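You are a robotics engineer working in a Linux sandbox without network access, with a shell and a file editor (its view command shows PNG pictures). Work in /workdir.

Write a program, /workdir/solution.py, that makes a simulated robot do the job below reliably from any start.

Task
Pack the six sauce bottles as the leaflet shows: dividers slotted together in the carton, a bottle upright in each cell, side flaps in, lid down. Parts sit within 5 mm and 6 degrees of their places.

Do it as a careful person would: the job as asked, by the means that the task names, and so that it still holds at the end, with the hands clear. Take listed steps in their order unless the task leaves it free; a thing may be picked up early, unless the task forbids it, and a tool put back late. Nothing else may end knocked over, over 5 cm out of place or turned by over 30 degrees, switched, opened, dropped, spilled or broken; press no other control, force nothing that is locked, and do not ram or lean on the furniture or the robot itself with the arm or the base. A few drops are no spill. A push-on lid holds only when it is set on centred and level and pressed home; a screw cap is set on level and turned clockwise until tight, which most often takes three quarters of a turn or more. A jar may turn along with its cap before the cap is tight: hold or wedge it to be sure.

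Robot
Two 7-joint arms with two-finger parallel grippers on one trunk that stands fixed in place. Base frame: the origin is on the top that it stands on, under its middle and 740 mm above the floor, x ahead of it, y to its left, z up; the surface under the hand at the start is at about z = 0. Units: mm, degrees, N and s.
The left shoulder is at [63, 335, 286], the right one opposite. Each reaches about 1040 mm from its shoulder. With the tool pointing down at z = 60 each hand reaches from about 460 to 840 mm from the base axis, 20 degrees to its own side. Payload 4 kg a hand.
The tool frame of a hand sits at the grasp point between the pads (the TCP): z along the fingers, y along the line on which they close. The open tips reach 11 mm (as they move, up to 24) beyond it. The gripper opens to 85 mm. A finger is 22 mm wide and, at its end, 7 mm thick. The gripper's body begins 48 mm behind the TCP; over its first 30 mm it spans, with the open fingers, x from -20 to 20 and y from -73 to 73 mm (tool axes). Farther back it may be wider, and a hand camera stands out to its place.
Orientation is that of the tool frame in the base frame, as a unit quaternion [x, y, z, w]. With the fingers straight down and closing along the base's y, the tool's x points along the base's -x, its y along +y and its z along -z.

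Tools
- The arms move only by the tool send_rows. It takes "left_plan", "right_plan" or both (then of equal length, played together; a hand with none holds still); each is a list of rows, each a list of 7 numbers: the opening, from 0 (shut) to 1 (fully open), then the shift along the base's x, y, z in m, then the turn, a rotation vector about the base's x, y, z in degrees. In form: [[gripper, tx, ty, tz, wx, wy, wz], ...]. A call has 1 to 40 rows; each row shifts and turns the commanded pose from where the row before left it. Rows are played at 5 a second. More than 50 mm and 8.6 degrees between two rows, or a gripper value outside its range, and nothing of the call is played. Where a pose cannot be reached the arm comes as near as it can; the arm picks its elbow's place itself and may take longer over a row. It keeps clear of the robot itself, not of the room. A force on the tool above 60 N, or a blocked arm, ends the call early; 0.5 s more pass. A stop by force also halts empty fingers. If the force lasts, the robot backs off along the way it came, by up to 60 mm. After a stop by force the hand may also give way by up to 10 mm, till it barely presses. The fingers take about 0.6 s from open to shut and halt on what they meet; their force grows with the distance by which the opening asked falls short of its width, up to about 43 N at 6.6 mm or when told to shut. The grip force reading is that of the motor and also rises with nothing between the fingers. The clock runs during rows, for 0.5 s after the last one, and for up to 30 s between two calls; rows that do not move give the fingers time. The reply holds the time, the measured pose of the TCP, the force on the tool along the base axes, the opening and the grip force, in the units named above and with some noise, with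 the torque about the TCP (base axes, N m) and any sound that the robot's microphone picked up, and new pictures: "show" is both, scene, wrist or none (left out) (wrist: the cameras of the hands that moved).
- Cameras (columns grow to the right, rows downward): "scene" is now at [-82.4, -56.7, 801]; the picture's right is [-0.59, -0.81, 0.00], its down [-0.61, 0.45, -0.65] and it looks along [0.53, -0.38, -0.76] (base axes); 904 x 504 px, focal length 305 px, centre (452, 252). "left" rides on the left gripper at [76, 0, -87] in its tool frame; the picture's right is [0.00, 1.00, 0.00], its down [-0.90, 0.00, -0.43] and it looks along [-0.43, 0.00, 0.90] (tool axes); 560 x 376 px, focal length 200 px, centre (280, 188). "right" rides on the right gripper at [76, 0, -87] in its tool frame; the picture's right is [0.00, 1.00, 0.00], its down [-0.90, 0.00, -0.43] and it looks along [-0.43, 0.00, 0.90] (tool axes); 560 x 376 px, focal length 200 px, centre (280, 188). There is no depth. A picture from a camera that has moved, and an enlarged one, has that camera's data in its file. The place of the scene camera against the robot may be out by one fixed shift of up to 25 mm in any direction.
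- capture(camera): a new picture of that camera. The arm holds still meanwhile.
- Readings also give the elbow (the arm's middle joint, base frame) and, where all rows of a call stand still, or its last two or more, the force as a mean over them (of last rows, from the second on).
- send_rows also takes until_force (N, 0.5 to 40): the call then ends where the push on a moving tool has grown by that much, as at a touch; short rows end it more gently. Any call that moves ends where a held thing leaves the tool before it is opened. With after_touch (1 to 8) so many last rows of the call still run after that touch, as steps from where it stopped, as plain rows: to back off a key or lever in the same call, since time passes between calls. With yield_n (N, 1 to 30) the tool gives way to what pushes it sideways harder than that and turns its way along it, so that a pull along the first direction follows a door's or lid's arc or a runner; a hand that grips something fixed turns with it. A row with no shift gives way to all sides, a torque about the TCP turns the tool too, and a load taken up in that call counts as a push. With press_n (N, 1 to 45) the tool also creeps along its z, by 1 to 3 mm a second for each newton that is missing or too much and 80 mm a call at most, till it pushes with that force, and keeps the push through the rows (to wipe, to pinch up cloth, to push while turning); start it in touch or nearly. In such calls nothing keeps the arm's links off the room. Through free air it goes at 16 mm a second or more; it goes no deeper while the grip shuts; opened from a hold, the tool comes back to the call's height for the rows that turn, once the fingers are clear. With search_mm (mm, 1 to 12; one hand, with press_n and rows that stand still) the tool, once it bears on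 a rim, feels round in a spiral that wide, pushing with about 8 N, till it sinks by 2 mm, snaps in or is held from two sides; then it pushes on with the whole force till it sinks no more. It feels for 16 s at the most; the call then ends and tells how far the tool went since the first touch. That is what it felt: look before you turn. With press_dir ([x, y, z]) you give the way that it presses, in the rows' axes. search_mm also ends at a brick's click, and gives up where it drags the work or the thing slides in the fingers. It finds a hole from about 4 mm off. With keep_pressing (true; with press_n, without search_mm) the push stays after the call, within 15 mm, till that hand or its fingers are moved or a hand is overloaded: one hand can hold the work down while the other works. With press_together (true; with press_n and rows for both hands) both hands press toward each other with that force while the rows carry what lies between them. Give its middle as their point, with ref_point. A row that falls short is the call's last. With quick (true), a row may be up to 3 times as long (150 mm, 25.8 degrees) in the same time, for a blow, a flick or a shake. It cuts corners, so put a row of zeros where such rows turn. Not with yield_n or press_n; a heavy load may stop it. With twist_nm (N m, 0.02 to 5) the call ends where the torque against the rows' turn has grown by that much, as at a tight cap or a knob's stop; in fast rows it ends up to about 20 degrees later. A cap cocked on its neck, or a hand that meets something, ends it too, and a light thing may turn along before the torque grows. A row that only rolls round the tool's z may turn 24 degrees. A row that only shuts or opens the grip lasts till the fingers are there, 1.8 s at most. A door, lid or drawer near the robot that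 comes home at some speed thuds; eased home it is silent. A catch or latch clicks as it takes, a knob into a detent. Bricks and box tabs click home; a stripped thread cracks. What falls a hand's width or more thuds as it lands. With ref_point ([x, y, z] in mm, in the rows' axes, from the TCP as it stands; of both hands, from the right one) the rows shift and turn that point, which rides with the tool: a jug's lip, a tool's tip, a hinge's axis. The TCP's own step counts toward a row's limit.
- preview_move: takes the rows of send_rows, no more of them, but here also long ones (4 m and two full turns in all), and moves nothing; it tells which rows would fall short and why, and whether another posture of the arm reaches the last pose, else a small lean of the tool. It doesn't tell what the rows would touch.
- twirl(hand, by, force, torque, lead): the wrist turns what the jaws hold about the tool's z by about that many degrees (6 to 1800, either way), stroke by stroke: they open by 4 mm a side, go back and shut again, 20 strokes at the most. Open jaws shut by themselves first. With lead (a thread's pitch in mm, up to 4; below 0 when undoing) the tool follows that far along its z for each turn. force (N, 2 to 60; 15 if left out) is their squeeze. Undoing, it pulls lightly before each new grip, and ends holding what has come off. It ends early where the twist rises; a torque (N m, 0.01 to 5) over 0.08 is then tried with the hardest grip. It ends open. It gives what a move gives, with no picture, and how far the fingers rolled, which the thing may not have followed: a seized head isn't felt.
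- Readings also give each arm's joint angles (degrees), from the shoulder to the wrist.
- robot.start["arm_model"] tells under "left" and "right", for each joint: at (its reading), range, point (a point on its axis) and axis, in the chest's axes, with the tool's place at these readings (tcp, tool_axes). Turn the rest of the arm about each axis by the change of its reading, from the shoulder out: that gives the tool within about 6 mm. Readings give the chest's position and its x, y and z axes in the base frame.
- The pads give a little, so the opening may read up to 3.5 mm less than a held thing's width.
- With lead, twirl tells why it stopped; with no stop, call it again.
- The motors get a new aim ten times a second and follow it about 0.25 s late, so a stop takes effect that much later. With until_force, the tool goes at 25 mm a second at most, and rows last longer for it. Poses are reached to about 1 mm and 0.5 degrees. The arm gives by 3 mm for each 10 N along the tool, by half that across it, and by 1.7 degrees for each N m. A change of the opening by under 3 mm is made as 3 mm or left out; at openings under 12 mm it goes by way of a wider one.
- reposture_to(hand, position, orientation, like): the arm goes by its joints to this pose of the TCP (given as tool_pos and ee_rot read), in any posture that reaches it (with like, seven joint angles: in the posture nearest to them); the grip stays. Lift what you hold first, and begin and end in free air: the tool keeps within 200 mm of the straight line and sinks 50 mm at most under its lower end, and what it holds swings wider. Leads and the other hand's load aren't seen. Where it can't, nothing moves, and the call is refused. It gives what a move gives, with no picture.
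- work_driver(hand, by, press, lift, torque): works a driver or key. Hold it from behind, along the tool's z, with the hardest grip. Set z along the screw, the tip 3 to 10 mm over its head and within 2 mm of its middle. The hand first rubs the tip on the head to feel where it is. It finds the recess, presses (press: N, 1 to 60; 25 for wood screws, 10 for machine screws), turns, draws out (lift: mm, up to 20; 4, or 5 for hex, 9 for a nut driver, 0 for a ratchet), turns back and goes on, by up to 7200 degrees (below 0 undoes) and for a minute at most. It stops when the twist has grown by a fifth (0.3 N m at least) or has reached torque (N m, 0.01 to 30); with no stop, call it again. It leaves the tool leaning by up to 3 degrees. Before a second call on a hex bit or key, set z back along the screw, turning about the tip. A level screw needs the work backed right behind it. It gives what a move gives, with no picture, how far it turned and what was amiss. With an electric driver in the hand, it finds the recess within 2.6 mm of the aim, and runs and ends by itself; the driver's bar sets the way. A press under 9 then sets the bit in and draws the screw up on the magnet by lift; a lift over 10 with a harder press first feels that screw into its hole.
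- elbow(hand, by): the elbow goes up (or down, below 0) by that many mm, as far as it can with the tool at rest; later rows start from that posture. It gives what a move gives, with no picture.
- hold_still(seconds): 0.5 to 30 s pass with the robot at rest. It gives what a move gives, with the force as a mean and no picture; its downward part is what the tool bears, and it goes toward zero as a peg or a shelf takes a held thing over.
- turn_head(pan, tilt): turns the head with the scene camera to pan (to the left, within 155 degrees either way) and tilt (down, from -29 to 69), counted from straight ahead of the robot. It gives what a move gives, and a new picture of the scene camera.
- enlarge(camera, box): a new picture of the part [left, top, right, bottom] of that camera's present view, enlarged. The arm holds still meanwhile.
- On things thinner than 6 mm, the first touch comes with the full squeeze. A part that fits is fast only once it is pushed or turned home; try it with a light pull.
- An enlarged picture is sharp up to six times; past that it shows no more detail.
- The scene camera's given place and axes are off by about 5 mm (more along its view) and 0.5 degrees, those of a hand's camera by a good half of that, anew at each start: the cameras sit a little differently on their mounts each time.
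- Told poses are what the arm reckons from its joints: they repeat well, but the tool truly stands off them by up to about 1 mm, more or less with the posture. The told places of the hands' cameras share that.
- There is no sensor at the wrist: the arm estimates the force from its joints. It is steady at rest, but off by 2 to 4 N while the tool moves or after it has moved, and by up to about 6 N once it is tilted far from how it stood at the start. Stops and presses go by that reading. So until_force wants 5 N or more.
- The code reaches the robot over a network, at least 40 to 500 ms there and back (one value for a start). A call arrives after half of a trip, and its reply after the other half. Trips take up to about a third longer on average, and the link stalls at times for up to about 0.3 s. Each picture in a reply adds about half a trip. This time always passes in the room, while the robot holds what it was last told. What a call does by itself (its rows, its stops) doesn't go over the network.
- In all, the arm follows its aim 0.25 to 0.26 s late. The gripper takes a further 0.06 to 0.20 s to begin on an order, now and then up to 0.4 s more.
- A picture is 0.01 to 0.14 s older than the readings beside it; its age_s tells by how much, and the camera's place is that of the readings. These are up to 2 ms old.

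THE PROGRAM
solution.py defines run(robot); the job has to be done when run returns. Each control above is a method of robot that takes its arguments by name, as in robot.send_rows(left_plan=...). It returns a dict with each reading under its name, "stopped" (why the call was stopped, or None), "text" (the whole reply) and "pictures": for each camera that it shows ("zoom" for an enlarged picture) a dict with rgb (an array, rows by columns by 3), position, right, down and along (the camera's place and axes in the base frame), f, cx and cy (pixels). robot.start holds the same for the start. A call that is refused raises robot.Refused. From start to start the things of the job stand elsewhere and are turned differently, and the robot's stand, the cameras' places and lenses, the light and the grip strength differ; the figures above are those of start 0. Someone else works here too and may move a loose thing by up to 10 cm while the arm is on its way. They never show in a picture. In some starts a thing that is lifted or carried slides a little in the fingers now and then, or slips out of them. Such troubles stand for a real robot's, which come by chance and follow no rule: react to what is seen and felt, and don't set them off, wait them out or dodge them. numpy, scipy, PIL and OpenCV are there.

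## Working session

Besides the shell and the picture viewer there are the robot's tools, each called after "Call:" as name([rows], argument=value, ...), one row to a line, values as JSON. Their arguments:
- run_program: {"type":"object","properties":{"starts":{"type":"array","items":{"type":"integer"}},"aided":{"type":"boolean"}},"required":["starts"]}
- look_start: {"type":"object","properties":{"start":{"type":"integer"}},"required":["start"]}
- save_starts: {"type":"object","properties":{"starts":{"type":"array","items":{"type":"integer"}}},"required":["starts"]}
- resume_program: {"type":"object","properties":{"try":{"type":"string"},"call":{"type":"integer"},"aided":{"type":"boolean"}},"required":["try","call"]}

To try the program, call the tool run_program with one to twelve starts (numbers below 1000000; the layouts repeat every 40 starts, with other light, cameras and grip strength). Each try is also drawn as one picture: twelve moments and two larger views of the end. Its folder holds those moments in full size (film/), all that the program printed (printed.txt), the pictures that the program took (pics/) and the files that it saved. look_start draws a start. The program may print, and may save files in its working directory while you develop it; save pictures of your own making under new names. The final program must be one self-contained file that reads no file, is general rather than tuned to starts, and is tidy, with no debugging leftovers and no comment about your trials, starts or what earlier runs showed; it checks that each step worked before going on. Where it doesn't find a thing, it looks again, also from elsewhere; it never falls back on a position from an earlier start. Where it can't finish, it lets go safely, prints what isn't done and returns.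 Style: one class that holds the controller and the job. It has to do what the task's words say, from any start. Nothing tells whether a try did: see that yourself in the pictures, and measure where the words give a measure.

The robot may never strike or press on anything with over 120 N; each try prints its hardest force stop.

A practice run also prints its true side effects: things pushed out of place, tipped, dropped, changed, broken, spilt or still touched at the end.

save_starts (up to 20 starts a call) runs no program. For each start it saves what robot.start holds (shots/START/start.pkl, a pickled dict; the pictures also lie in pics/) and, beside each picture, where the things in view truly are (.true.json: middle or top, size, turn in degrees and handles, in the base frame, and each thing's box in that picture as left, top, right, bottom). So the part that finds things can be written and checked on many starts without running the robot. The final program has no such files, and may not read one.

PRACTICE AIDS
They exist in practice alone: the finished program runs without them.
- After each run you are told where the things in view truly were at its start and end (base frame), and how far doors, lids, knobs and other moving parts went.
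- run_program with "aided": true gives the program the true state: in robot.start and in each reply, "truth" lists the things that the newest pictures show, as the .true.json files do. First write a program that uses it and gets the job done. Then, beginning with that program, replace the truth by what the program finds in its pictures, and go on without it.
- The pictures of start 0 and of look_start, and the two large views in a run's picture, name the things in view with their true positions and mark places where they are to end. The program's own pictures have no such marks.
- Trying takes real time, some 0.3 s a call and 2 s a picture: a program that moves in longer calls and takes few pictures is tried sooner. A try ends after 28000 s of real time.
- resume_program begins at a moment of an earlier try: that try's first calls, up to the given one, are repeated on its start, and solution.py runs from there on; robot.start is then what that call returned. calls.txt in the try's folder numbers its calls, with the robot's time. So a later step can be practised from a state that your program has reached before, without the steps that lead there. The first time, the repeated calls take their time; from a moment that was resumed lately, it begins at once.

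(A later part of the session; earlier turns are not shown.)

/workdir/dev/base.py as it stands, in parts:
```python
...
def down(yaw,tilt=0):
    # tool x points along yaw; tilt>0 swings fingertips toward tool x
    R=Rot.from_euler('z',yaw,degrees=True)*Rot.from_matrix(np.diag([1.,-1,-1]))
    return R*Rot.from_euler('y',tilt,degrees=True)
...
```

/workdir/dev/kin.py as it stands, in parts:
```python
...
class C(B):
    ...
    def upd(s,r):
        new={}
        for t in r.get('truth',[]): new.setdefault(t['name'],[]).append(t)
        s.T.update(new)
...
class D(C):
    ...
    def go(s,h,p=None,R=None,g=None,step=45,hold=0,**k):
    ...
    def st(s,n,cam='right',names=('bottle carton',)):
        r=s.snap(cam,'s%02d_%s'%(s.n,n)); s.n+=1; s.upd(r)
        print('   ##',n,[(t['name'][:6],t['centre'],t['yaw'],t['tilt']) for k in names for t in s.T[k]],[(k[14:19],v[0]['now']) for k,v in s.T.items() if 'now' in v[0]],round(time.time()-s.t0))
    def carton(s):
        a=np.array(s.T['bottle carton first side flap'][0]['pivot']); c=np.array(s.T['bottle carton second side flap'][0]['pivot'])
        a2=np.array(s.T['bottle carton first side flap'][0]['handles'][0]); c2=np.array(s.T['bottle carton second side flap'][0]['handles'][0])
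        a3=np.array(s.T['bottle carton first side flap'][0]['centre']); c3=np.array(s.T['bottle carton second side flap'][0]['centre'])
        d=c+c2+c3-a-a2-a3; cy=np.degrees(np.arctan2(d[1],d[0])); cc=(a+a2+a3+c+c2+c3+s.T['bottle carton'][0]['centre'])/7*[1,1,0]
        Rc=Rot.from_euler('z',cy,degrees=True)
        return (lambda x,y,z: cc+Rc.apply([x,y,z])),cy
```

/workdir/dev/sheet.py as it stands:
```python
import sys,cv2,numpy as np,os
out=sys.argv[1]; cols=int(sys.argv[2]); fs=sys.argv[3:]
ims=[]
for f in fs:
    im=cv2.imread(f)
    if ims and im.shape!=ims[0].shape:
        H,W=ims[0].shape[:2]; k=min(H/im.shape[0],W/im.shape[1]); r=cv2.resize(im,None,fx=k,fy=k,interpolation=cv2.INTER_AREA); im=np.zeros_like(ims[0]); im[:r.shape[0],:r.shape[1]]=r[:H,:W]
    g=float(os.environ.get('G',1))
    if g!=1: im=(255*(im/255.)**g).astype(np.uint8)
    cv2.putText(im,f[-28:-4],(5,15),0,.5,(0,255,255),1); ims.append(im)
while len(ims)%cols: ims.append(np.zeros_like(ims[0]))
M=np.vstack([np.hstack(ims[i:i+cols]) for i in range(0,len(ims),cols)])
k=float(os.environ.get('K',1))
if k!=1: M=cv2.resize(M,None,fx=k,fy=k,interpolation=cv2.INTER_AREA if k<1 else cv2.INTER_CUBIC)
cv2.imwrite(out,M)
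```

View /workdir/dev/o.png

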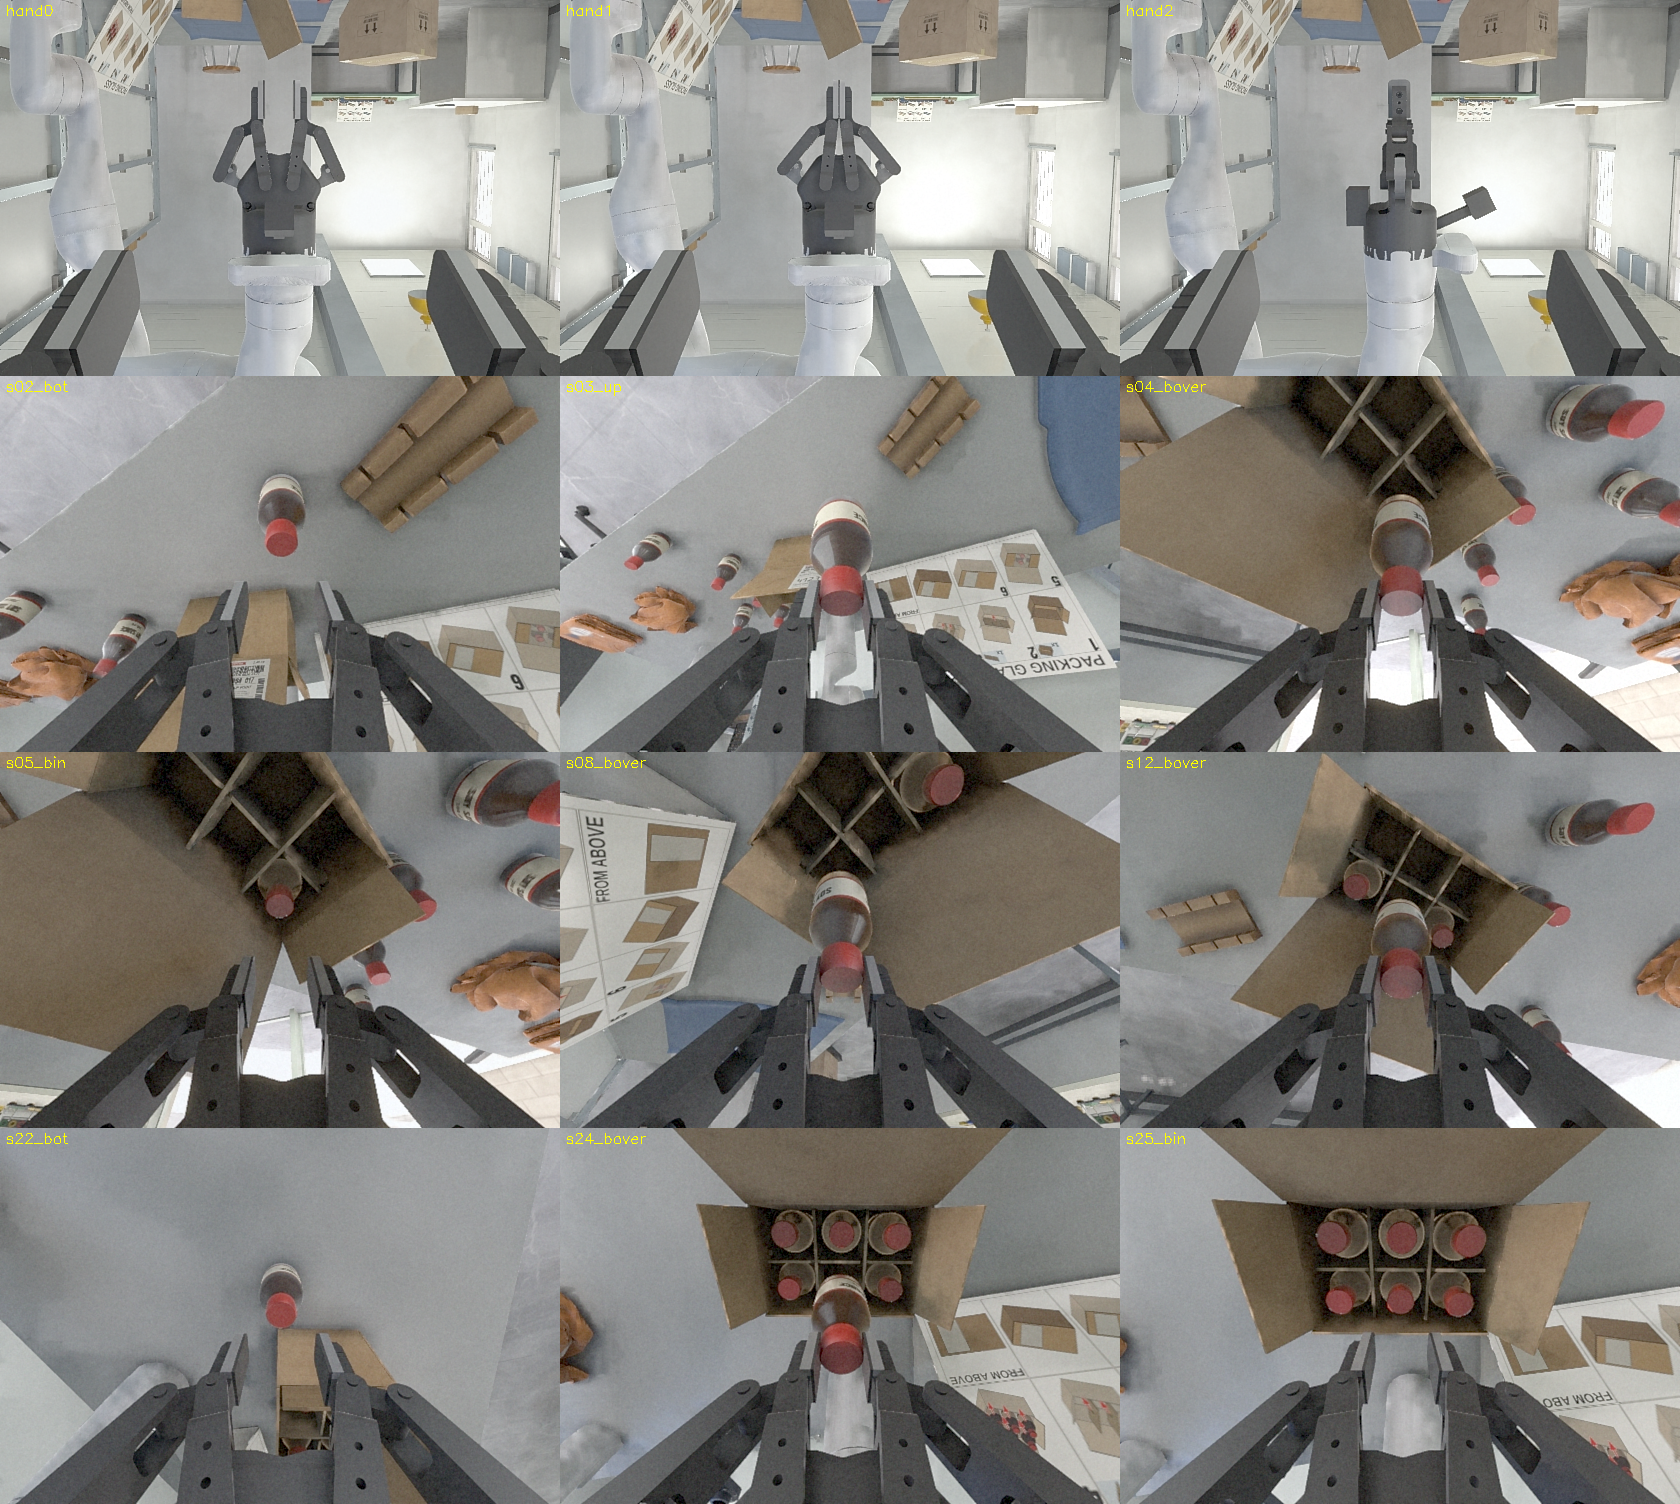

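```bash
cd /workdir; cat dev/base.py dev/kin.py - > solution.py <<'E'
def run(robot):
    b=D(robot); h='right'
    Z=lambda z:np.array([0,0,z])
    b.st('a'); W,cy=b.carton()
    R=down(cy+90)
    for sx in(1,-1):
        b.go(h,W(0,0,330),down(cy+90),g=0)
        R=down(cy+(0 if sx>0 else 180))
        b.go(h,W(sx*135,0,330),R)
        b.go(h,W(sx*135,0,138+24))
        b.go(h,W(sx*85,0,138+24),step=5); b.st('f85')
        b.go(h,W(sx*68,0,132+24),step=5); b.st('f68')
        if sx>0:
            b.go(h,W(sx*90,0,150+24),step=10); b.st('back');b.go(h,W(sx*68,0,132+24),step=5)
        for z in ([120,115,110] if sx>0 else [113]):
            b.go(h,W(sx*64,0,z+24),step=3,hold=2); b.st('z%d'%z)
            b.go(h,W(sx*68,0,150+24),step=10); b.st('up')
        robot.hold_still(seconds=5); b.st('wait')
        b.go(h,W(sx*68,0,330))
    b.go(h,W(0,0,330),down(cy+90)); b.st('top')
    print(b.last['t'])
    b.go(h,W(0,135,330)); b.go(h,W(0,135,205+24))
    for a in (110,90,70,50,30,15,5,0):
        t=np.radians(a); y=58-100*np.cos(t)+1.5*np.sin(t)+11; z=116+100*np.sin(t)+1.5*np.cos(t)
        b.go(h,W(0,y,z+24),step=5,hold=2); b.st('lid%d'%a)
    b.go(h,W(0,y+10,220),step=10); b.st('up')
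    robot.hold_still(seconds=10); b.st('wait')
E
```

```text
(no output)
```

Call:
resume_program(try="runs/009_start35", call=185, aided=true)

```text
start 35: the program ran to its end; ended at 402 s after 64 calls; force stops 0; side effects: glass carton lid is still touched; picture: runs/010_start35/film.png
truly, at the start (base frame, mm): bottle carton middle [311.0, -386.0, 57.0], turned -107.0 degrees; long divider middle [481.0, -743.0, 50.0], turned -155.0 degrees; short divider middle [462.0, -702.0, 50.0], turned -155.0 degrees; short divider middle [443.0, -662.0, 50.0], turned -155.0 degrees; sauce bottle middle [491.0, -556.0, 52.0], turned -103.0 degrees; sauce bottle middle [398.0, -176.0, 52.0], turned -86.0 degrees; sauce bottle middle [222.0, -52.0, 52.0], turned 149.0 degrees; sauce bottle middle [305.0, -217.0, 52.0], turned -156.0 degrees; sauce bottle middle [200.0, -198.0, 52.0], turned -19.0 degrees; sauce bottle middle [530.0, -67.0, 52.0], turned -37.0 degrees; leaflet middle [63.0, -675.0, 133.0], turned 83.0 degrees; bottle carton second side flap middle [282.0, -479.0, 132.0], turned to 118.0 degrees (shut 0.0, open 170.0); bottle carton first side flap middle [340.0, -293.0, 132.0], turned to 118.0 degrees (shut 0.0, open 170.0); bottle carton lid middle [388.0, -409.0, 169.0], turned to 112.0 degrees (shut 0.0, open 170.0); divider rest middle [462.0, -702.0, 12.0], turned 115.0 degrees; orange t-shirt middle [340.0, 186.0, 28.0], its own corners (two of the hem, then the upper outer ends) [[403.0, 168.0, 2.0], [374.0, 255.0, 2.0], [344.0, 282.0, 1.0], [384.0, 104.0, 1.0]], the middle of its top edge [240.0, 207.0, 2.0], 20% lying open
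truly, at the end (base frame, mm): bottle carton middle [230.0, -360.0, 80.0], turned -108.0 degrees; sauce bottle middle [225.0, -420.0, 99.0], turned 28.0 degrees; sauce bottle middle [242.0, -366.0, 99.0], turned -93.0 degrees; sauce bottle middle [216.0, -355.0, 50.0], turned 99.0 degrees; sauce bottle middle [198.0, -411.0, 50.0], turned 28.0 degrees; sauce bottle middle [234.0, -299.0, 50.0], turned -152.0 degrees; bottle carton lid middle [161.0, -338.0, 189.0], turned to 91.3 degrees (shut 0.0, open 170.0); bottle carton first side flap middle [192.0, -274.0, 115.0], turned to 43.5 degrees (shut 0.0, open 170.0); leaflet middle [63.0, -675.0, 133.0], turned 83.0 degrees; orange t-shirt middle [340.0, 186.0, 28.0], its own corners (two of the hem, then the upper outer ends) [[403.0, 168.0, 2.0], [374.0, 255.0, 2.0], [344.0, 282.0, 1.0], [384.0, 104.0, 1.0]], the middle of its top edge [240.0, 207.0, 2.0], 20% lying open; divider rest middle [462.0, -702.0, 12.0], turned 115.0 degrees; folded orange t-shirt middle [365.0, 565.0, 31.0], turned 91.0 degrees
truly, parts that move: bottle carton second side flap turns from 0 (shut) to 170 (open) degrees: 118 at the start, -0 to 118 on the way, 40.8 at the end; bottle carton first side flap turns from 0 (shut) to 170 (open) degrees: 118 at the start, -0 to 118 on the way, 43.5 at the end; bottle carton lid turns from 0 (shut) to 170 (open) degrees: 112 at the start, 85.1 to 112.2 on the way, 91.3 at the end
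 ] err [ 0.3  0.1 -0.6] [ 0.1  0.1 -0.4] F [0.6, 1.0, -0.8] w 0.0 20.8 t 367.9  
   ## top [('bottle', [310.0, -386.0, 57.0], -108.0, 0)] [('lid', 112.2), ('secon', 39.8), ('first', 42.5)] 86
367.9
go r [ 439.1 -427.   330. ] err [ 0.5  0.3 -1.9] [ 0.1  0.2 -0.3] F [0.1, -0.4, -1.6] w 0.0 20.0 t 369.5  
go r [ 439.1 -427.   229. ] err [ 0.7  0.6 -1.7] [ 0.   0.1 -0.3] F [-0.4, 0.0, -0.4] w 0.0 19.6 t 370.6  
go r [ 410.1 -417.7  233.5] err [ 0.7  0.1 -1.3] [ 0.   0.1 -0.3] F [-0.9, -1.3, -1.1] w 0.0 20.1 t 373.0  
   ## lid110 [('bottle', [310.0, -386.0, 57.0], -108.0, 0)] [('lid', 107.1), ('secon', 39.8), ('first', 42.5)] 92
go r [ 377.6 -407.4  240. ] err [ 1.1  0.4 -1.7] [ 0.   0.1 -0.3] F [-0.2, 0.0, -0.2] w 0.0 19.7 t 375.5  
   ## lid90 [('bottle', [310.0, -386.0, 57.0], -108.0, 0)] [('lid', 90.4), ('secon', 39.8), ('first', 42.5)] 96
go r [ 344.9 -397.   234.5] err [ 4.  -0.3  1. ] [-0.2 -0.4 -0.3] F [5.0, -2.9, 2.9] w 0.0 15.5 t 378.0  
   ## lid70 [('bottle', [303.0, -383.0, 62.0], -108.0, 6)] [('lid', 85.1), ('secon', 39.6), ('first', 42.2)] 101
go r [ 316.  -387.8  217.6] err [ 4.1 -0.9  1.5] [-0.2 -0.4 -0.3] F [6.1, -2.3, 5.9] w 0.0 15.4 t 380.5  
   ## lid50 [('bottle', [290.0, -379.0, 71.0], -108.0, 16)] [('lid', 85.2), ('secon', 39.4), ('first', 41.9)] 107
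go r [ 294.4 -380.9  191.3] err [ 4.2 -0.1  2.1] [-0.3 -0.2 -0.4] F [3.6, -2.2, 7.2] w 0.0 15.0 t 382.9  
   ## lid30 [('bottle', [273.0, -374.0, 79.0], -108.0, 29)] [('lid', 85.5), ('secon', 39.8), ('first', 41.7)] 113
go r [ 284.5 -377.7  167.3] err [3.3 0.1 1.3] [-0.1 -0.1 -0.3] F [2.1, -0.4, 7.0] w 0.0 15.2 t 385.2  
   ## lid15 [('bottle', [255.0, -368.0, 82.0], -108.0, 42)] [('lid', 90.5), ('secon', 40.2), ('first', 42.9)] 118
go r [ 281.4 -376.8  150.2] err [ 6.2 -1.2  5. ] [-0.3 -0.3 -0.3] F [3.4, -1.9, 16.7] w 0.0 15.0 t 387.1  
   ## lid5 [('bottle', [246.0, -365.0, 82.0], -108.0, 48)] [('lid', 90.3), ('secon', 40.4), ('first', 43.0)] 123
go r [ 280.9 -376.6  141.5] err [ 9.9 -2.2 10.9] [-0.4 -0.9 -0.3] F [7.7, -3.7, 29.4] w 0.0 15.2 t 388.6  
   ## lid0 [('bottle', [248.0, -366.0, 81.0], -108.0, 47)] [('lid', 90.3), ('secon', 40.4), ('first', 43.1)] 128
go r [ 290.4 -379.6  220. ] err [ 1.1  0.  -1.8] [-0.2  0.1 -0.2] F [-0.3, 0.1, -1.2] w 0.0 20.4 t 390.9  
   ## up [('bottle', [229.0, -360.0, 80.0], -108.0, 60)] [('lid', 90.7), ('secon', 40.8), ('first', 43.4)] 134
   ## wait [('bottle', [230.0, -360.0, 80.0], -108.0, 60)] [('lid', 91.3), ('secon', 40.8), ('first', 43.5)] 155
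```

```bash
cd /workdir; cat runs/010*/printed.txt | sed 's/\.0\b//g' | cut -c1-170 | head -42
```

```text
   ## a [('bottle', [310, -386, 57], -108, 0)] [('lid', 112.1), ('secon', 118), ('first', 118)] 0
go r [ 310.4 -386.   330. ] err [ 0.3  0.  -0.9] [ 0.   0.  -0.3] F [-1.5, -0.4, -0.2] w 0 20.1 t 309.1  
go r [ 269.5 -514.6  330. ] err [ 0.5 -0.7 -0.7] [ 0.5  0.1 -0.5] F [-0.5, -0.2, 0.2] w 0 20.2 t 312.1  
go r [ 269.5 -514.6  162. ] err [ 0.1 -0.5 -0.7] [ 0.4  0.2 -0.3] F [0, -1.3, 0.5] w 0 20.2 t 313.4  
go r [ 284.6 -467.   162. ] err [ 0.7 -0.4 -1.1] [ 0.3  0.1 -0.3] F [-1.5, -1.2, -0.6] w 0 19.9 t 316.2  
   ## f85 [('bottle', [310, -386, 57], -108, 0)] [('lid', 112.1), ('secon', 59.7), ('first', 118)] 11
go r [ 289.8 -450.8  156. ] err [ 0.7 -0.2 -0.7] [ 0.3  0.1 -0.3] F [0.7, -0.4, -0.6] w 0 14.6 t 317.7  
   ## f68 [('bottle', [310, -386, 57], -108, 0)] [('lid', 112.1), ('secon', 30.6), ('first', 118)] 14
go r [ 283.1 -471.8  174. ] err [ 1.1  0.1 -1. ] [ 0.4  0.  -0.3] F [-0.4, -2.1, -1.4] w 0 20.1 t 319  
   ## back [('bottle', [310, -386, 57], -108, 0)] [('lid', 112.1), ('secon', 61.9), ('first', 118)] 16
go r [ 289.8 -450.8  156. ] err [ 0.7 -0.1 -1.1] [ 0.3  0.1 -0.2] F [-1.2, -1.2, 0.2] w 0 16.3 t 320.9  
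go r [ 291. -447.  144.] err [ 0.8 -0.4 -0.8] [ 0.4  0.  -0.3] F [-0.8, -0.6, 0.4] w 0 15 t 322.8  
   ## z120 [('bottle', [310, -386, 57], -108, 0)] [('lid', 112.1), ('secon', 9.4), ('first', 118)] 23
go r [ 289.8 -450.8  174. ] err [ 1.2 -0.5 -0.5] [ 0.3 -0.  -0.3] F [0.6, -0.3, -1] w 0 19.9 t 324.3  
   ## up [('bottle', [310, -386, 57], -108, 0)] [('lid', 112.1), ('secon', 48.7), ('first', 118)] 26
go r [ 291. -447.  139.] err [ 0.8 -0.9 -0.1] [ 0.3  0.1 -0.3] F [-0.4, 0.6, 0.7] w 0 14.6 t 327.8  
   ## z115 [('bottle', [310, -386, 57], -108, 0)] [('lid', 112.1), ('secon', 2.1), ('first', 118)] 32
go r [ 289.8 -450.8  174. ] err [ 0.6 -0.8  0.2] [ 0.3  0.1 -0.3] F [-0.4, 0.1, -0.8] w 0 20.3 t 329.3  
   ## up [('bottle', [310, -386, 57], -108, 0)] [('lid', 112.2), ('secon', 43.6), ('first', 118)] 35
go r [ 291. -447.  134.] err [ 1.  -0.5  3.3] [ 0.3  0.1 -0.3] F [-2.2, -0.4, 11.2] w 0 14.4 t 333.2  [('heard', 'thud')]
   ## z110 [('bottle', [310, -386, 57], -108, 0)] [('lid', 112.2), ('secon', -0), ('first', 118)] 42
go r [ 289.8 -450.8  174. ] err [ 1.  -0.4 -1. ] [ 0.3  0.1 -0.3] F [-0.1, 0.2, -1.2] w 0 20.7 t 334.8  
   ## up [('bottle', [310, -386, 57], -108, 0)] [('lid', 112.2), ('secon', 39.8), ('first', 118)] 45
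   ## wait [('bottle', [310, -386, 57], -108, 0)] [('lid', 112.2), ('secon', 39.8), ('first', 118)] 51
go r [ 289.8 -450.8  330. ] err [ 0.2 -0.3 -1. ] [ 0.3 -0.  -0.3] F [0.5, -0.3, -1.4] w 0 20.1 t 342  
go r [ 310.4 -386.   330. ] err [ 1.  -0.5 -1.3] [ 0.   0.1 -0.4] F [-0.2, -2.2, 0] w 0 20.1 t 345.2  
go r [ 351.4 -257.4  330. ] err [ 0.9  0.2 -1.3] [-0.4 -0.2 -0.3] F [0.3, -0.9, -0.9] w 0 20.2 t 348.1  
go r [ 351.4 -257.4  162. ] err [ 0.  -1.4 -1.4] [-0.2  0.1 -0.2] F [-0.5, -0.8, 0.7] w 0 20.1 t 349.5  
go r [ 336.2 -305.   162. ] err [-0.  -0.3 -1.3] [-0.1 -0.1 -0.2] F [0.3, 0.5, -1.3] w 0 15.2 t 352.3  
   ## f85 [('bottle', [310, -386, 57], -108, 0)] [('lid', 112.2), ('secon', 39.8), ('first', 58.3)] 65
go r [ 331.1 -321.2  156. ] err [ 0.3 -0.9 -1.1] [-0.1 -0.1 -0.3] F [0.5, -0.1, -2] w 0 14.8 t 353.8  
   ## f68 [('bottle', [310, -386, 57], -108, 0)] [('lid', 112.2), ('secon', 39.8), ('first', 28.6)] 68
go r [ 329.8 -325.   137. ] err [0.3 0.2 0.5] [-0.1 -0.1 -0.2] F [-1.2, -1, 5.7] w 0 15.3 t 356.2  [('heard', 'thud')]
   ## z113 [('bottle', [310, -386, 57], -108, 0)] [('lid', 112.2), ('secon', 39.8), ('first', -0)] 73
go r [ 331.1 -321.2  174. ] err [ 0.5  0.5 -0.8] [-0.2 -0.1 -0.1] F [-0.2, -0.3, -1.9] w 0 20.4 t 357.7  
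   ## up [('bottle', [310, -386, 57], -108, 0)] [('lid', 112.2), ('secon', 39.8), ('first', 42.5)] 75
   ## wait [('bottle', [310, -386, 57], -108, 0)] [('lid', 112.2), ('secon', 39.8), ('first', 42.5)] 81
go r [ 331.1 -321.2  330. ] err [-0.2 -0.1 -0.6] [-0.2 -0.1 -0.2] F [-1.3, -1.1, -0.7] w 0 19.7 t 364.9  
go r [ 310.4 -386.   330. ] err [ 0.3  0.1 -0.6] [ 0.1  0.1 -0.4] F [0.6, 1, -0.8] w 0 20.8 t 367.9  
   ## top [('bottle', [310, -386, 57], -108, 0)] [('lid', 112.2), ('secon', 39.8), ('first', 42.5)] 86
367.9
go r [ 439.1 -427.   330. ] err [ 0.5  0.3 -1.9] [ 0.1  0.2 -0.3] F [0.1, -0.4, -1.6] w 0 20 t 369.5  
```

```bash
cd /workdir/runs/010*; grep -n " 36[4-9]\.. s" calls.txt; G=0.7 python3 ../../dev/sheet.py ../../dev/o.png 3 s*z115.png s*top.png s*lid110.png s*lid90.png s*lid70.png s*lid50.png
```

```text
225:225 364.9 s send_rows
226:226 367.9 s send_rows
227:227 367.9 s capture
228:228 369.5 s send_rows
```

View /workdir/dev/o.png

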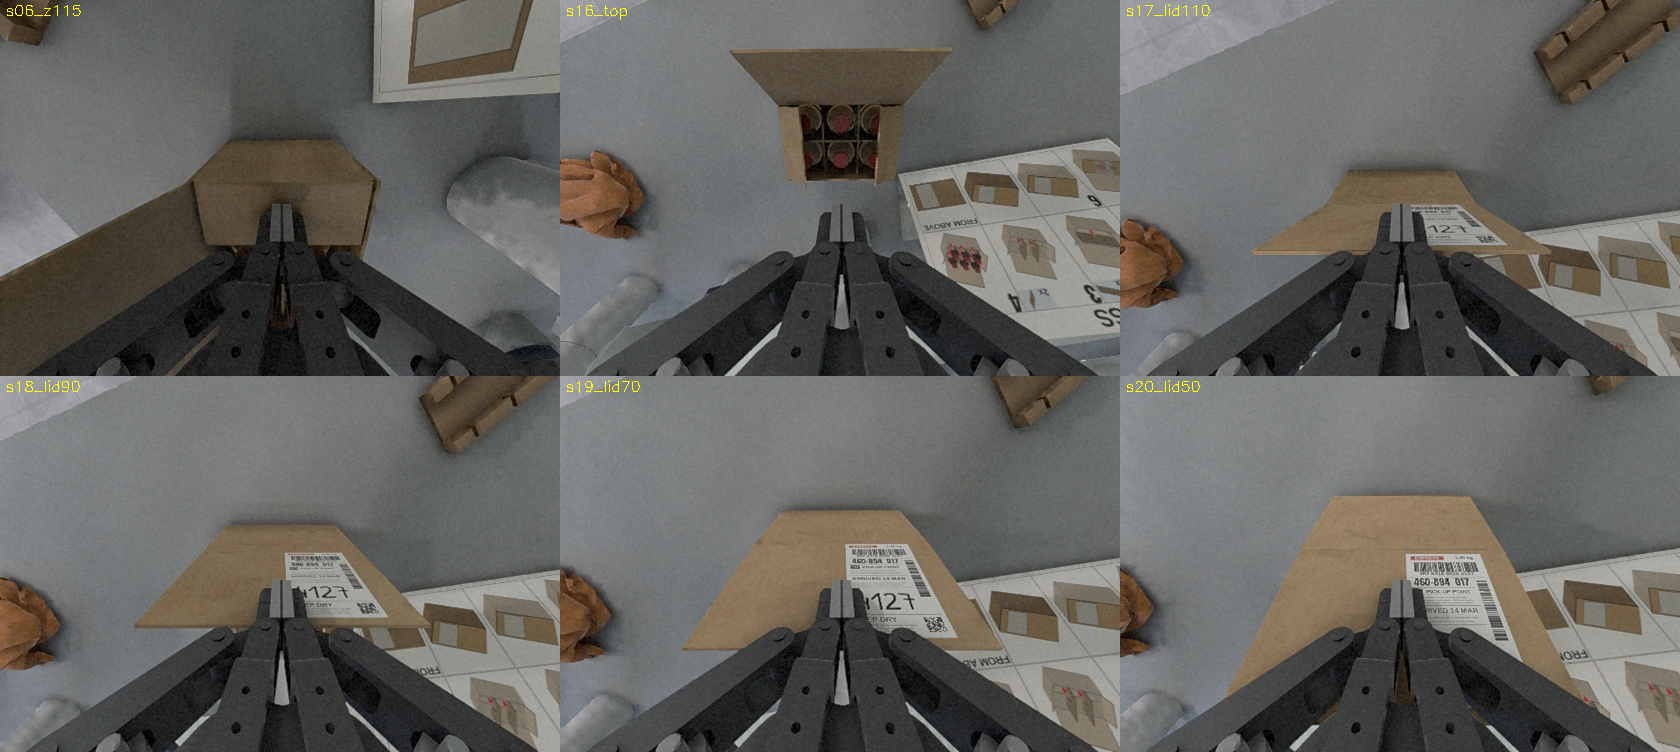

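```bash
cd /workdir; cat dev/base.py dev/kin.py - > solution.py <<'E'
def run(robot):
    b=D(robot); h='right'
    Z=lambda z:np.array([0,0,z])
    b.st('a'); W,cy=b.carton()
    b.g[h]=0
    sx=1
    b.go(h,W(sx*68,0,330),down(cy))
    b.go(h,W(sx*68,0,150+24))
    for T in (3,10,30):
        b.go(h,W(sx*64,0,114+24),step=5); robot.hold_still(seconds=T)
        b.go(h,W(sx*68,0,150+24),step=10); b.st('held%d'%T)
    b.go(h,W(sx*68,0,330)); b.go(h,W(0,0,330),down(cy+90))
    sx=-1
    b.go(h,W(sx*68,0,330),down(cy+180))
    b.go(h,W(sx*68,0,150+24))
    for x,z in ((64,109),(64,105),(78,109),(78,104)):
        b.go(h,W(sx*64,0,115+24),step=10);b.go(h,W(sx*x,0,115+24),step=10);b.go(h,W(sx*x,0,z+24),step=5)
        b.go(h,W(sx*68,0,150+24),step=10); b.st('x%dz%d'%(x,z))
    b.go(h,W(sx*68,0,330)); b.go(h,W(0,0,330),down(cy+90)); b.st('end')
E
```

```text
(no output)
```

Call:
resume_program(try="runs/010_start35", call=226, aided=true)

```text
start 35: the program ran to its end; ended at 461 s after 42 calls; force stops 0; side effects: none; picture: runs/011_start35/film.png
truly, at the start (base frame, mm): bottle carton middle [311.0, -386.0, 57.0], turned -107.0 degrees; long divider middle [481.0, -743.0, 50.0], turned -155.0 degrees; short divider middle [462.0, -702.0, 50.0], turned -155.0 degrees; short divider middle [443.0, -662.0, 50.0], turned -155.0 degrees; sauce bottle middle [491.0, -556.0, 52.0], turned -103.0 degrees; sauce bottle middle [398.0, -176.0, 52.0], turned -86.0 degrees; sauce bottle middle [222.0, -52.0, 52.0], turned 149.0 degrees; sauce bottle middle [305.0, -217.0, 52.0], turned -156.0 degrees; sauce bottle middle [200.0, -198.0, 52.0], turned -19.0 degrees; sauce bottle middle [530.0, -67.0, 52.0], turned -37.0 degrees; leaflet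 middle [63.0, -675.0, 133.0], turned 83.0 degrees; bottle carton second side flap middle [282.0, -479.0, 132.0], turned to 118.0 degrees (shut 0.0, open 170.0); bottle carton first side flap middle [340.0, -293.0, 132.0], turned to 118.0 degrees (shut 0.0, open 170.0); bottle carton lid middle [388.0, -409.0, 169.0], turned to 112.0 degrees (shut 0.0, open 170.0); divider rest middle [462.0, -702.0, 12.0], turned 115.0 degrees; orange t-shirt middle [340.0, 186.0, 28.0], its own corners (two of the hem, then the upper outer ends) [[403.0, 168.0, 2.0], [374.0, 255.0, 2.0], [344.0, 282.0, 1.0], [384.0, 104.0, 1.0]], the middle of its top edge [240.0, 207.0, 2.0], 20% lying open
truly, at the end (base frame, mm): bottle carton middle [311.0, -386.0, 57.0], turned -108.0 degrees; long divider middle [310.0, -385.0, 45.0], turned 72.0 degrees; short divider middle [319.0, -358.0, 45.0], turned -17.0 degrees; short divider middle [302.0, -412.0, 45.0], turned -18.0 degrees; sauce bottle middle [357.0, -340.0, 55.0], turned 132.0 degrees; sauce bottle middle [320.0, -450.0, 55.0], turned 7.0 degrees; sauce bottle middle [339.0, -396.0, 55.0], turned -79.0 degrees; sauce bottle middle [285.0, -378.0, 55.0], turned 113.0 degrees; sauce bottle middle [265.0, -432.0, 55.0], turned 10.0 degrees; sauce bottle middle [302.0, -321.0, 55.0], turned -174.0 degrees; bottle carton lid middle [387.0, -410.0, 169.0], turned to 112.5 degrees (shut 0.0, open 170.0); bottle carton second side flap middle [290.0, -451.0, 126.0], turned to 36.5 degrees (shut 0.0, open 170.0); bottle carton first side flap middle [332.0, -320.0, 126.0], turned to 36.0 degrees (shut 0.0, open 170.0); orange t-shirt middle [340.0, 186.0, 28.0], its own corners (two of the hem, then the upper outer ends) [[403.0, 168.0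, 2.0], [374.0, 255.0, 2.0], [344.0, 282.0, 1.0], [384.0, 104.0, 1.0]], the middle of its top edge [240.0, 207.0, 2.0], 20% lying open; folded orange t-shirt middle [365.0, 565.0, 31.0], turned 91.0 degrees
truly, parts that move: bottle carton second side flap turns from 0 (shut) to 170 (open) degrees: 118 at the start, -0 to 118 on the way, 36.5 at the end; bottle carton first side flap turns from 0 (shut) to 170 (open) degrees: 118 at the start, -0 to 118 on the way, 36 at the end; bottle carton lid turns from 0 (shut) to 170 (open) degrees: 112 at the start, 112 to 112.5 on the way, 112.5 at the end
, 0.5] w 0.0 20.0 t 438.0  
go r [ 330.  -324.6  139. ] err [ 1.2 -0.1  0. ] [-0.4 -0.3 -0.2] F [-0.8, 0.6, 0.4] w 0.0 15.4 t 438.8  
go r [ 330.  -324.6  133. ] err [ 1.1 -0.2  4.3] [-0.3 -0.4 -0.2] F [-1.8, -1.1, 10.0] w 0.0 15.0 t 439.7  [('heard', 'thud')]
go r [ 331.2 -320.8  174. ] err [ 0.4 -0.2  0.4] [-0.4 -0.3 -0.2] F [-0.9, 0.5, -1.1] w 0.0 20.2 t 441.3  
   ## x64z109 [('bottle', [310.0, -386.0, 57.0], -108.0, 0)] [('lid', 112.5), ('first', 39.1), ('secon', 36.5)] 113
go r [ 330.  -324.6  139. ] err [ 0.1 -0.5 -0.6] [-0.4 -0.3 -0.1] F [-0.4, -0.3, 0.7] w 0.0 20.2 t 442.8  
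go r [ 330.  -324.6  139. ] err [ 0.4 -0.4 -0.2] [-0.4 -0.3 -0.1] F [-0.3, -0.3, 0.6] w 0.0 20.1 t 443.6  
go r [ 330.  -324.6  129. ] err [ 0.9 -0.2  7.9] [-0.4 -0.4 -0.2] F [-4.8, -0.4, 21.0] w 0.0 15.4 t 444.5  [('heard', 'thud')]
go r [ 331.2 -320.8  174. ] err [ 0.5 -0.2 -0.1] [-0.4 -0.3 -0.2] F [-1.4, -0.3, 0.1] w 0.0 20.1 t 446.2  
   ## x64z105 [('bottle', [311.0, -386.0, 57.0], -108.0, 0)] [('lid', 112.5), ('first', 37.3), ('secon', 36.5)] 122
go r [ 330.  -324.6  139. ] err [ 0.2 -0.5 -0.9] [-0.4 -0.2 -0.2] F [-0.3, 0.0, 0.7] w 0.0 19.9 t 447.7  
go r [ 334.2 -311.3  139. ] err [ 1.2 -0.1  0. ] [-0.4 -0.3 -0.2] F [-0.5, -1.0, -0.7] w 0.0 20.5 t 448.7  
go r [ 334.2 -311.3  133. ] err [ 1.6 -0.2  4.1] [-0.3 -0.4 -0.2] F [-3.0, -0.9, 11.1] w 0.0 15.2 t 449.6  [('heard', 'thud')]
go r [ 331.2 -320.8  174. ] err [ 1.2 -0.4  0.2] [-0.3 -0.4 -0.2] F [-1.3, -0.4, -0.8] w 0.0 19.9 t 451.2  
   ## x78z109 [('bottle', [311.0, -386.0, 57.0], -108.0, 0)] [('lid', 112.5), ('first', 36.6), ('secon', 36.5)] 132
go r [ 330.  -324.6  139. ] err [ 0.6 -0.8 -0.9] [-0.4 -0.2 -0.2] F [0.2, 0.0, 0.0] w 0.0 20.8 t 452.7  [('heard', 'thud')]
go r [ 334.2 -311.3  139. ] err [ 1.2 -0.4  0.1] [-0.4 -0.3 -0.1] F [0.2, -0.4, -1.1] w 0.0 20.6 t 453.7  
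go r [ 334.2 -311.3  128. ] err [ 1.5 -0.5  8.9] [-0.3 -0.5 -0.2] F [-6.0, -2.7, 24.6] w 0.0 15.3 t 454.9  
go r [ 331.2 -320.8  174. ] err [ 0.4 -1.  -0.5] [-0.3 -0.4 -0.1] F [-0.7, 0.0, -0.5] w 0.0 20.0 t 456.4  
   ## x78z104 [('bottle', [311.0, -386.0, 57.0], -108.0, 0)] [('lid', 112.5), ('first', 36.0), ('secon', 36.5)] 140
go r [ 331.2 -320.8  330. ] err [ 0.3 -0.5 -0.8] [-0.3 -0.4 -0.1] F [0.0, -1.6, -0.7] w 0.0 20.2 t 457.9  
go r [ 310.4 -385.6  330. ] err [ 1.  -0.2 -0.5] [ 0.   0.1 -0.1] F [-0.3, 0.9, 0.8] w 0.0 20.6 t 460.9  
   ## end [('bottle', [311.0, -386.0, 57.0], -108.0, 0)] [('lid', 112.5), ('first', 36.0), ('secon', 36.5)] 145
```

```bash
cd /workdir; cat runs/011*/printed.txt | sed 's/\.0\b//g' | cut -c1-170 | head -22
```

```text
   ## a [('bottle', [310, -386, 57], -108, 0)] [('lid', 112.2), ('first', 42.5), ('secon', 39.8)] 0
go r [ 289.7 -450.3  330. ] err [ 0.8 -0.8  0. ] [ 0.3  0.1 -0.2] F [-0.4, -0.1, -0.4] w 0 20.3 t 370.9  
go r [ 289.7 -450.3  174. ] err [ 0.6 -0.6  0.1] [ 0.4  0.2 -0.1] F [-0.3, -0.5, -0.6] w 0 20.2 t 372.3  
go r [ 290.9 -446.5  138. ] err [ 1.2 -0.5  0.3] [ 0.3  0.1 -0.1] F [-0.3, -1.7, -0.4] w 0 20.2 t 374.5  
go r [ 289.7 -450.3  174. ] err [ 0.8 -0.6  0.1] [ 0.3  0.  -0.2] F [1.2, -1.1, -1.5] w 0 20.2 t 379.4  
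   ## held3 [('bottle', [310, -386, 57], -108, 0)] [('lid', 112.2), ('first', 42.5), ('secon', 36.6)] 17
go r [ 290.9 -446.5  138. ] err [2.2 0.3 0.3] [ 0.3  0.1 -0.1] F [0.3, 0.5, -0.3] w 0 20.3 t 381.7  
go r [ 289.7 -450.3  174. ] err [ 1.4 -0.3  0.5] [ 0.3 -0.1 -0.1] F [-0.4, -1, 0.9] w 0 20.2 t 393.6  
   ## held10 [('bottle', [310, -386, 57], -108, 0)] [('lid', 112.3), ('first', 42.5), ('secon', 36.6)] 41
go r [ 290.9 -446.5  138. ] err [ 1.8 -0.5  0.1] [ 0.3  0.1 -0.2] F [-0.2, 0.6, 1] w 0 20.1 t 395.9  
go r [ 289.7 -450.3  174. ] err [1.8 0.2 1. ] [ 0.3 -0.1 -0.1] F [0.5, -1.1, -0.9] w 0 20.4 t 427.9  
   ## held30 [('bottle', [310, -386, 57], -108, 0)] [('lid', 112.5), ('first', 42.6), ('secon', 36.4)] 98
go r [ 289.7 -450.3  330. ] err [ 1.8 -0.7  0.8] [ 0.2 -0.1 -0.1] F [-0.1, -0.2, -1.1] w 0 19.7 t 429.3  
go r [ 310.4 -385.6  330. ] err [ 1.6  0.5 -0.2] [-0.3  0.2  0. ] F [-2.1, 0, -0.7] w 0 20.3 t 432.3  
go r [ 331.2 -320.8  330. ] err [ 0.9 -0.1  0. ] [-0.4 -0.3  0.1] F [-1.1, -0.2, -0.2] w 0 19.6 t 435.3  
go r [ 331.2 -320.8  174. ] err [ 1.5 -0.4 -0.1] [-0.4 -0.2 -0.2] F [-0.3, -0.2, -0.8] w 0 20.6 t 436.6  
go r [ 330.  -324.6  139. ] err [ 1.3 -0.2 -0.1] [-0.4 -0.2 -0.2] F [-0.9, 0.8, 0.5] w 0 20 t 438  
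go r [ 330.  -324.6  139. ] err [ 1.2 -0.1  0. ] [-0.4 -0.3 -0.2] F [-0.8, 0.6, 0.4] w 0 15.4 t 438.8  
go r [ 330.  -324.6  133. ] err [ 1.1 -0.2  4.3] [-0.3 -0.4 -0.2] F [-1.8, -1.1, 10] w 0 15 t 439.7  [('heard', 'thud')]
go r [ 331.2 -320.8  174. ] err [ 0.4 -0.2  0.4] [-0.4 -0.3 -0.2] F [-0.9, 0.5, -1.1] w 0 20.2 t 441.3  
   ## x64z109 [('bottle', [310, -386, 57], -108, 0)] [('lid', 112.5), ('first', 39.1), ('secon', 36.5)] 113
go r [ 330.  -324.6  139. ] err [ 0.1 -0.5 -0.6] [-0.4 -0.3 -0.1] F [-0.4, -0.3, 0.7] w 0 20.2 t 442.8  
```

```bash
cd /workdir; cat >> dev/kin.py <<'E'
    def tr(s,n=''):
        s.upd(s.last); t=s.T['bottle carton'][0]
        print('   ##',n,s.last['t'],t['centre'],t['yaw'],t['tilt'],[(k[14:19],v[0]['now']) for k,v in sorted(s.T.items()) if 'now' in v[0]],s.last.get('heard',''))
    def wait(s,t):
        s.last=s.r.hold_still(seconds=t); s.tr('wait')
E
cat dev/base.py dev/kin.py - > solution.py <<'E'
def run(robot):
    b=D(robot); h='right'
    Z=lambda z:np.array([0,0,z])
    b.st('a'); W,cy=b.carton()
    b.go(h,W(0,135,330),down(cy+90),g=0); b.go(h,W(0,135,205+24))
    def P(a,r=100):
        t=np.radians(a); return W(0,58-r*np.cos(t)+1.5*np.sin(t)+11,116+r*np.sin(t)+1.5*np.cos(t)+24)
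    for a in (110,90,75,60,45,30,15,5,0,-2):
        b.go(h,P(a),step=5,until_force=5); b.tr('lid%d'%a)
        if b.last['stopped'] or b.T['bottle carton'][0]['tilt']: break
    b.st('down')
    b.wait(5)
    b.go(h,P(a+40),step=5);b.tr();b.go(h,P(100),step=10); b.tr(); b.st('up')
    b.wait(10)
    b.go(h,W(0,0,330));b.st('up')
E
```

```text
(no output)
```

Call:
resume_program(try="runs/009_start35", call=185, aided=true)

```text
start 35: the program ran to its end; ended at 350 s after 20 calls; force stops 0; side effects: none; picture: runs/012_start35/film.png
truly, at the start (base frame, mm): bottle carton middle [311.0, -386.0, 57.0], turned -107.0 degrees; long divider middle [481.0, -743.0, 50.0], turned -155.0 degrees; short divider middle [462.0, -702.0, 50.0], turned -155.0 degrees; short divider middle [443.0, -662.0, 50.0], turned -155.0 degrees; sauce bottle middle [491.0, -556.0, 52.0], turned -103.0 degrees; sauce bottle middle [398.0, -176.0, 52.0], turned -86.0 degrees; sauce bottle middle [222.0, -52.0, 52.0], turned 149.0 degrees; sauce bottle middle [305.0, -217.0, 52.0], turned -156.0 degrees; sauce bottle middle [200.0, -198.0, 52.0], turned -19.0 degrees; sauce bottle middle [530.0, -67.0, 52.0], turned -37.0 degrees; leaflet middle [63.0, -675.0, 133.0], turned 83.0 degrees; bottle carton second side flap middle [282.0, -479.0, 132.0], turned to 118.0 degrees (shut 0.0, open 170.0); bottle carton first side flap middle [340.0, -293.0, 132.0], turned to 118.0 degrees (shut 0.0, open 170.0); bottle carton lid middle [388.0, -409.0, 169.0], turned to 112.0 degrees (shut 0.0, open 170.0); divider rest middle [462.0, -702.0, 12.0], turned 115.0 degrees; orange t-shirt middle [340.0, 186.0, 28.0], its own corners (two of the hem, then the upper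 outer ends) [[403.0, 168.0, 2.0], [374.0, 255.0, 2.0], [344.0, 282.0, 1.0], [384.0, 104.0, 1.0]], the middle of its top edge [240.0, 207.0, 2.0], 20% lying open
truly, at the end (base frame, mm): bottle carton middle [310.0, -386.0, 57.0], turned -108.0 degrees; long divider middle [310.0, -385.0, 45.0], turned 72.0 degrees; short divider middle [318.0, -358.0, 45.0], turned -17.0 degrees; short divider middle [301.0, -413.0, 45.0], turned -18.0 degrees; sauce bottle middle [357.0, -340.0, 55.0], turned 132.0 degrees; sauce bottle middle [319.0, -450.0, 55.0], turned 7.0 degrees; sauce bottle middle [339.0, -396.0, 55.0], turned -79.0 degrees; sauce bottle middle [284.0, -378.0, 55.0], turned 113.0 degrees; sauce bottle middle [265.0, -432.0, 55.0], turned 10.0 degrees; sauce bottle middle [301.0, -322.0, 55.0], turned -174.0 degrees; bottle carton lid middle [316.0, -388.0, 141.0], turned to 25.8 degrees (shut 0.0, open 170.0); bottle carton second side flap middle [278.0, -486.0, 126.0], turned to 143.0 degrees (shut 0.0, open 170.0); bottle carton first side flap middle [342.0, -286.0, 126.0], turned to 143.0 degrees (shut 0.0, open 170.0); orange t-shirt middle [340.0, 186.0, 28.0], its own corners (two of the hem, then the upper outer ends) [[403.0, 168.0, 2.0], [374.0, 255.0, 2.0], [344.0, 282.0, 1.0], [384.0, 104.0, 1.0]], the middle of its top edge [240.0, 207.0, 2.0], 20% lying open; folded orange t-shirt middle [365.0, 565.0, 31.0], turned 91.0 degrees
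truly, parts that move: bottle carton second side flap turns from 0 (shut) to 170 (open) degrees: 118 at the start, 118 to 170 on the way, 143 at the end; bottle carton first side flap turns from 0 (shut) to 170 (open) degrees: 118 at the start, 118 to 170 on the way, 143 at the end; bottle carton lid turns from 0 (shut) to 170 (open) degrees: 112 at the start, 0.2 to 112.1 on the way, 25.8 at the end
, 75.5), ('secon', 118.0)] 
go r [ 329.8 -392.2  227.4] err [ 0.8 -0.5 -1. ] [ 0.   0.2 -0.3] F [0.6, -0.2, -0.6] w 0.0 20.4 t 318.0  
   ## lid60 318.0 [310.0, -386.0, 57.0] -108.0 0 [('first', 118.0), ('lid', 60.4), ('secon', 118.0)] 
go r [ 309.8 -385.8  211.8] err [ 1.4 -0.4 -1.2] [ 0.   0.2 -0.3] F [-0.8, -0.5, -0.4] w 0.0 20.4 t 319.8  
   ## lid45 319.8 [310.0, -386.0, 57.0] -108.0 0 [('first', 126.7), ('lid', 45.4), ('secon', 126.7)] 
go r [ 294.4 -380.9  191.3] err [ 0.3 -0.1 -1.3] [ 0.1  0.3 -0.3] F [-0.4, -1.4, -0.1] w 0.0 20.4 t 321.6  
   ## lid30 321.6 [310.0, -386.0, 57.0] -108.0 0 [('first', 138.2), ('lid', 29.7), ('secon', 138.2)] 
go r [ 284.5 -377.7  167.3] err [ 0.6 -0.7 -1. ] [ 0.1  0.3 -0.3] F [-1.1, -0.7, 0.0] w 0.0 15.3 t 323.3  
   ## lid15 323.3 [310.0, -386.0, 57.0] -108.0 0 [('first', 152.6), ('lid', 14.8), ('secon', 152.6)] 
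go r [ 281.4 -376.8  150.2] err [ 1.1 -0.8 -0.6] [ 0.1  0.3 -0.3] F [0.1, 0.4, 0.7] w 0.0 15.0 t 324.7  
   ## lid5 324.7 [310.0, -386.0, 57.0] -108.0 0 [('first', 165.9), ('lid', 5.1), ('secon', 165.9)] 
go r [ 280.9 -376.6  141.5] err [ 1.3 -0.3 -0.1] [ 0.1  0.3 -0.3] F [-0.9, -0.6, 0.8] w 0.0 15.1 t 326.0 stopped in row 2 (right hand): the force on the tool changed by as much as was asked; the commanded pose now lies on the row's line, as far along as the tool got [('heard', 'thud')]
   ## lid0 326.0 [310.0, -386.0, 57.0] -108.0 0 [('first', 170.0), ('lid', 0.2), ('secon', 170.0)] thud
   ## down [('bottle', [310.0, -386.0, 57.0], -108.0, 0)] [('lid', 0.2), ('secon', 170.0), ('first', 170.0)] 29
   ## wait 331.7 [310.0, -386.0, 57.0] -108.0 0 [('first', 170.0), ('lid', 0.2), ('secon', 170.0)] 
go r [ 304.1 -384.   205.4] err [-0.2 -0.1  0.3] [0. 0. 0.] F [-0.4, 0.0, -0.2] w 0.0 19.7 t 335.1  
   ##  335.1 [310.0, -386.0, 57.0] -108.0 0 [('first', 143.0), ('lid', 25.8), ('secon', 143.0)] 
go r [ 394.1 -412.6  238.2] err [ 0.4 -0.3 -0. ] [0. 0. 0.] F [-0.9, -0.3, 0.1] w 0.0 20.4 t 337.8  
   ##  337.8 [310.0, -386.0, 57.0] -108.0 0 [('first', 143.0), ('lid', 25.8), ('secon', 143.0)] 
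   ## up [('bottle', [310.0, -386.0, 57.0], -108.0, 0)] [('lid', 25.8), ('secon', 143.0), ('first', 143.0)] 46
   ## wait 348.5 [310.0, -386.0, 57.0] -108.0 0 [('first', 143.0), ('lid', 25.8), ('secon', 143.0)] 
go r [ 310.4 -386.   330. ] err [-0.3 -0.1  1. ] [-0.1 -0.5  0. ] F [0.7, -0.5, -0.9] w 0.0 20.0 t 349.7  
   ## up [('bottle', [310.0, -386.0, 57.0], -108.0, 0)] [('lid', 25.8), ('secon', 143.0), ('first', 143.0)] 57
```

```bash
cd /workdir; tail -1 runs/012*/calls.txt;  tail -1 runs/011*/calls.txt; cat dev/base.py dev/kin.py - > solution.py <<'E'
def run(robot):
    b=D(robot); h='right'
    Z=lambda z:np.array([0,0,z])
    b.st('a'); W,cy=b.carton(); b.g[h]=0
    def P(a,r=100):
        t=np.radians(a); return W(0,58-r*np.cos(t)+1.5*np.sin(t)+11,116+r*np.sin(t)+1.5*np.cos(t)+24)
    def rel(n): b.go(h,P(40),step=15); b.tr(n)
    b.go(h,P(40))
    b.go(h,P(0),step=10);b.go(h,P(0)-Z(16),step=3); b.tr('press front'); rel('after front press')
    b.go(h,P(0),step=10);b.go(h,W(0,52,119+24),step=10);b.go(h,W(0,52,102+24),step=3);b.tr('crease');b.wait(2);b.go(h,W(0,52,170+24),step=10); b.tr('after crease')
    b.go(h,W(-75,52,140+24));b.go(h,W(-75,52,110+24),step=5);b.go(h,W(75,52,110+24),step=8);b.go(h,W(75,52,170+24),step=10);b.tr('after wipe')
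    W,cy=b.carton()
    b.go(h,P(40))
    for i in range(6):
        b.go(h,P(0),step=15); rel('cycle')
E
```

```text
205 349.8 s capture
268 460.9 s capture
```

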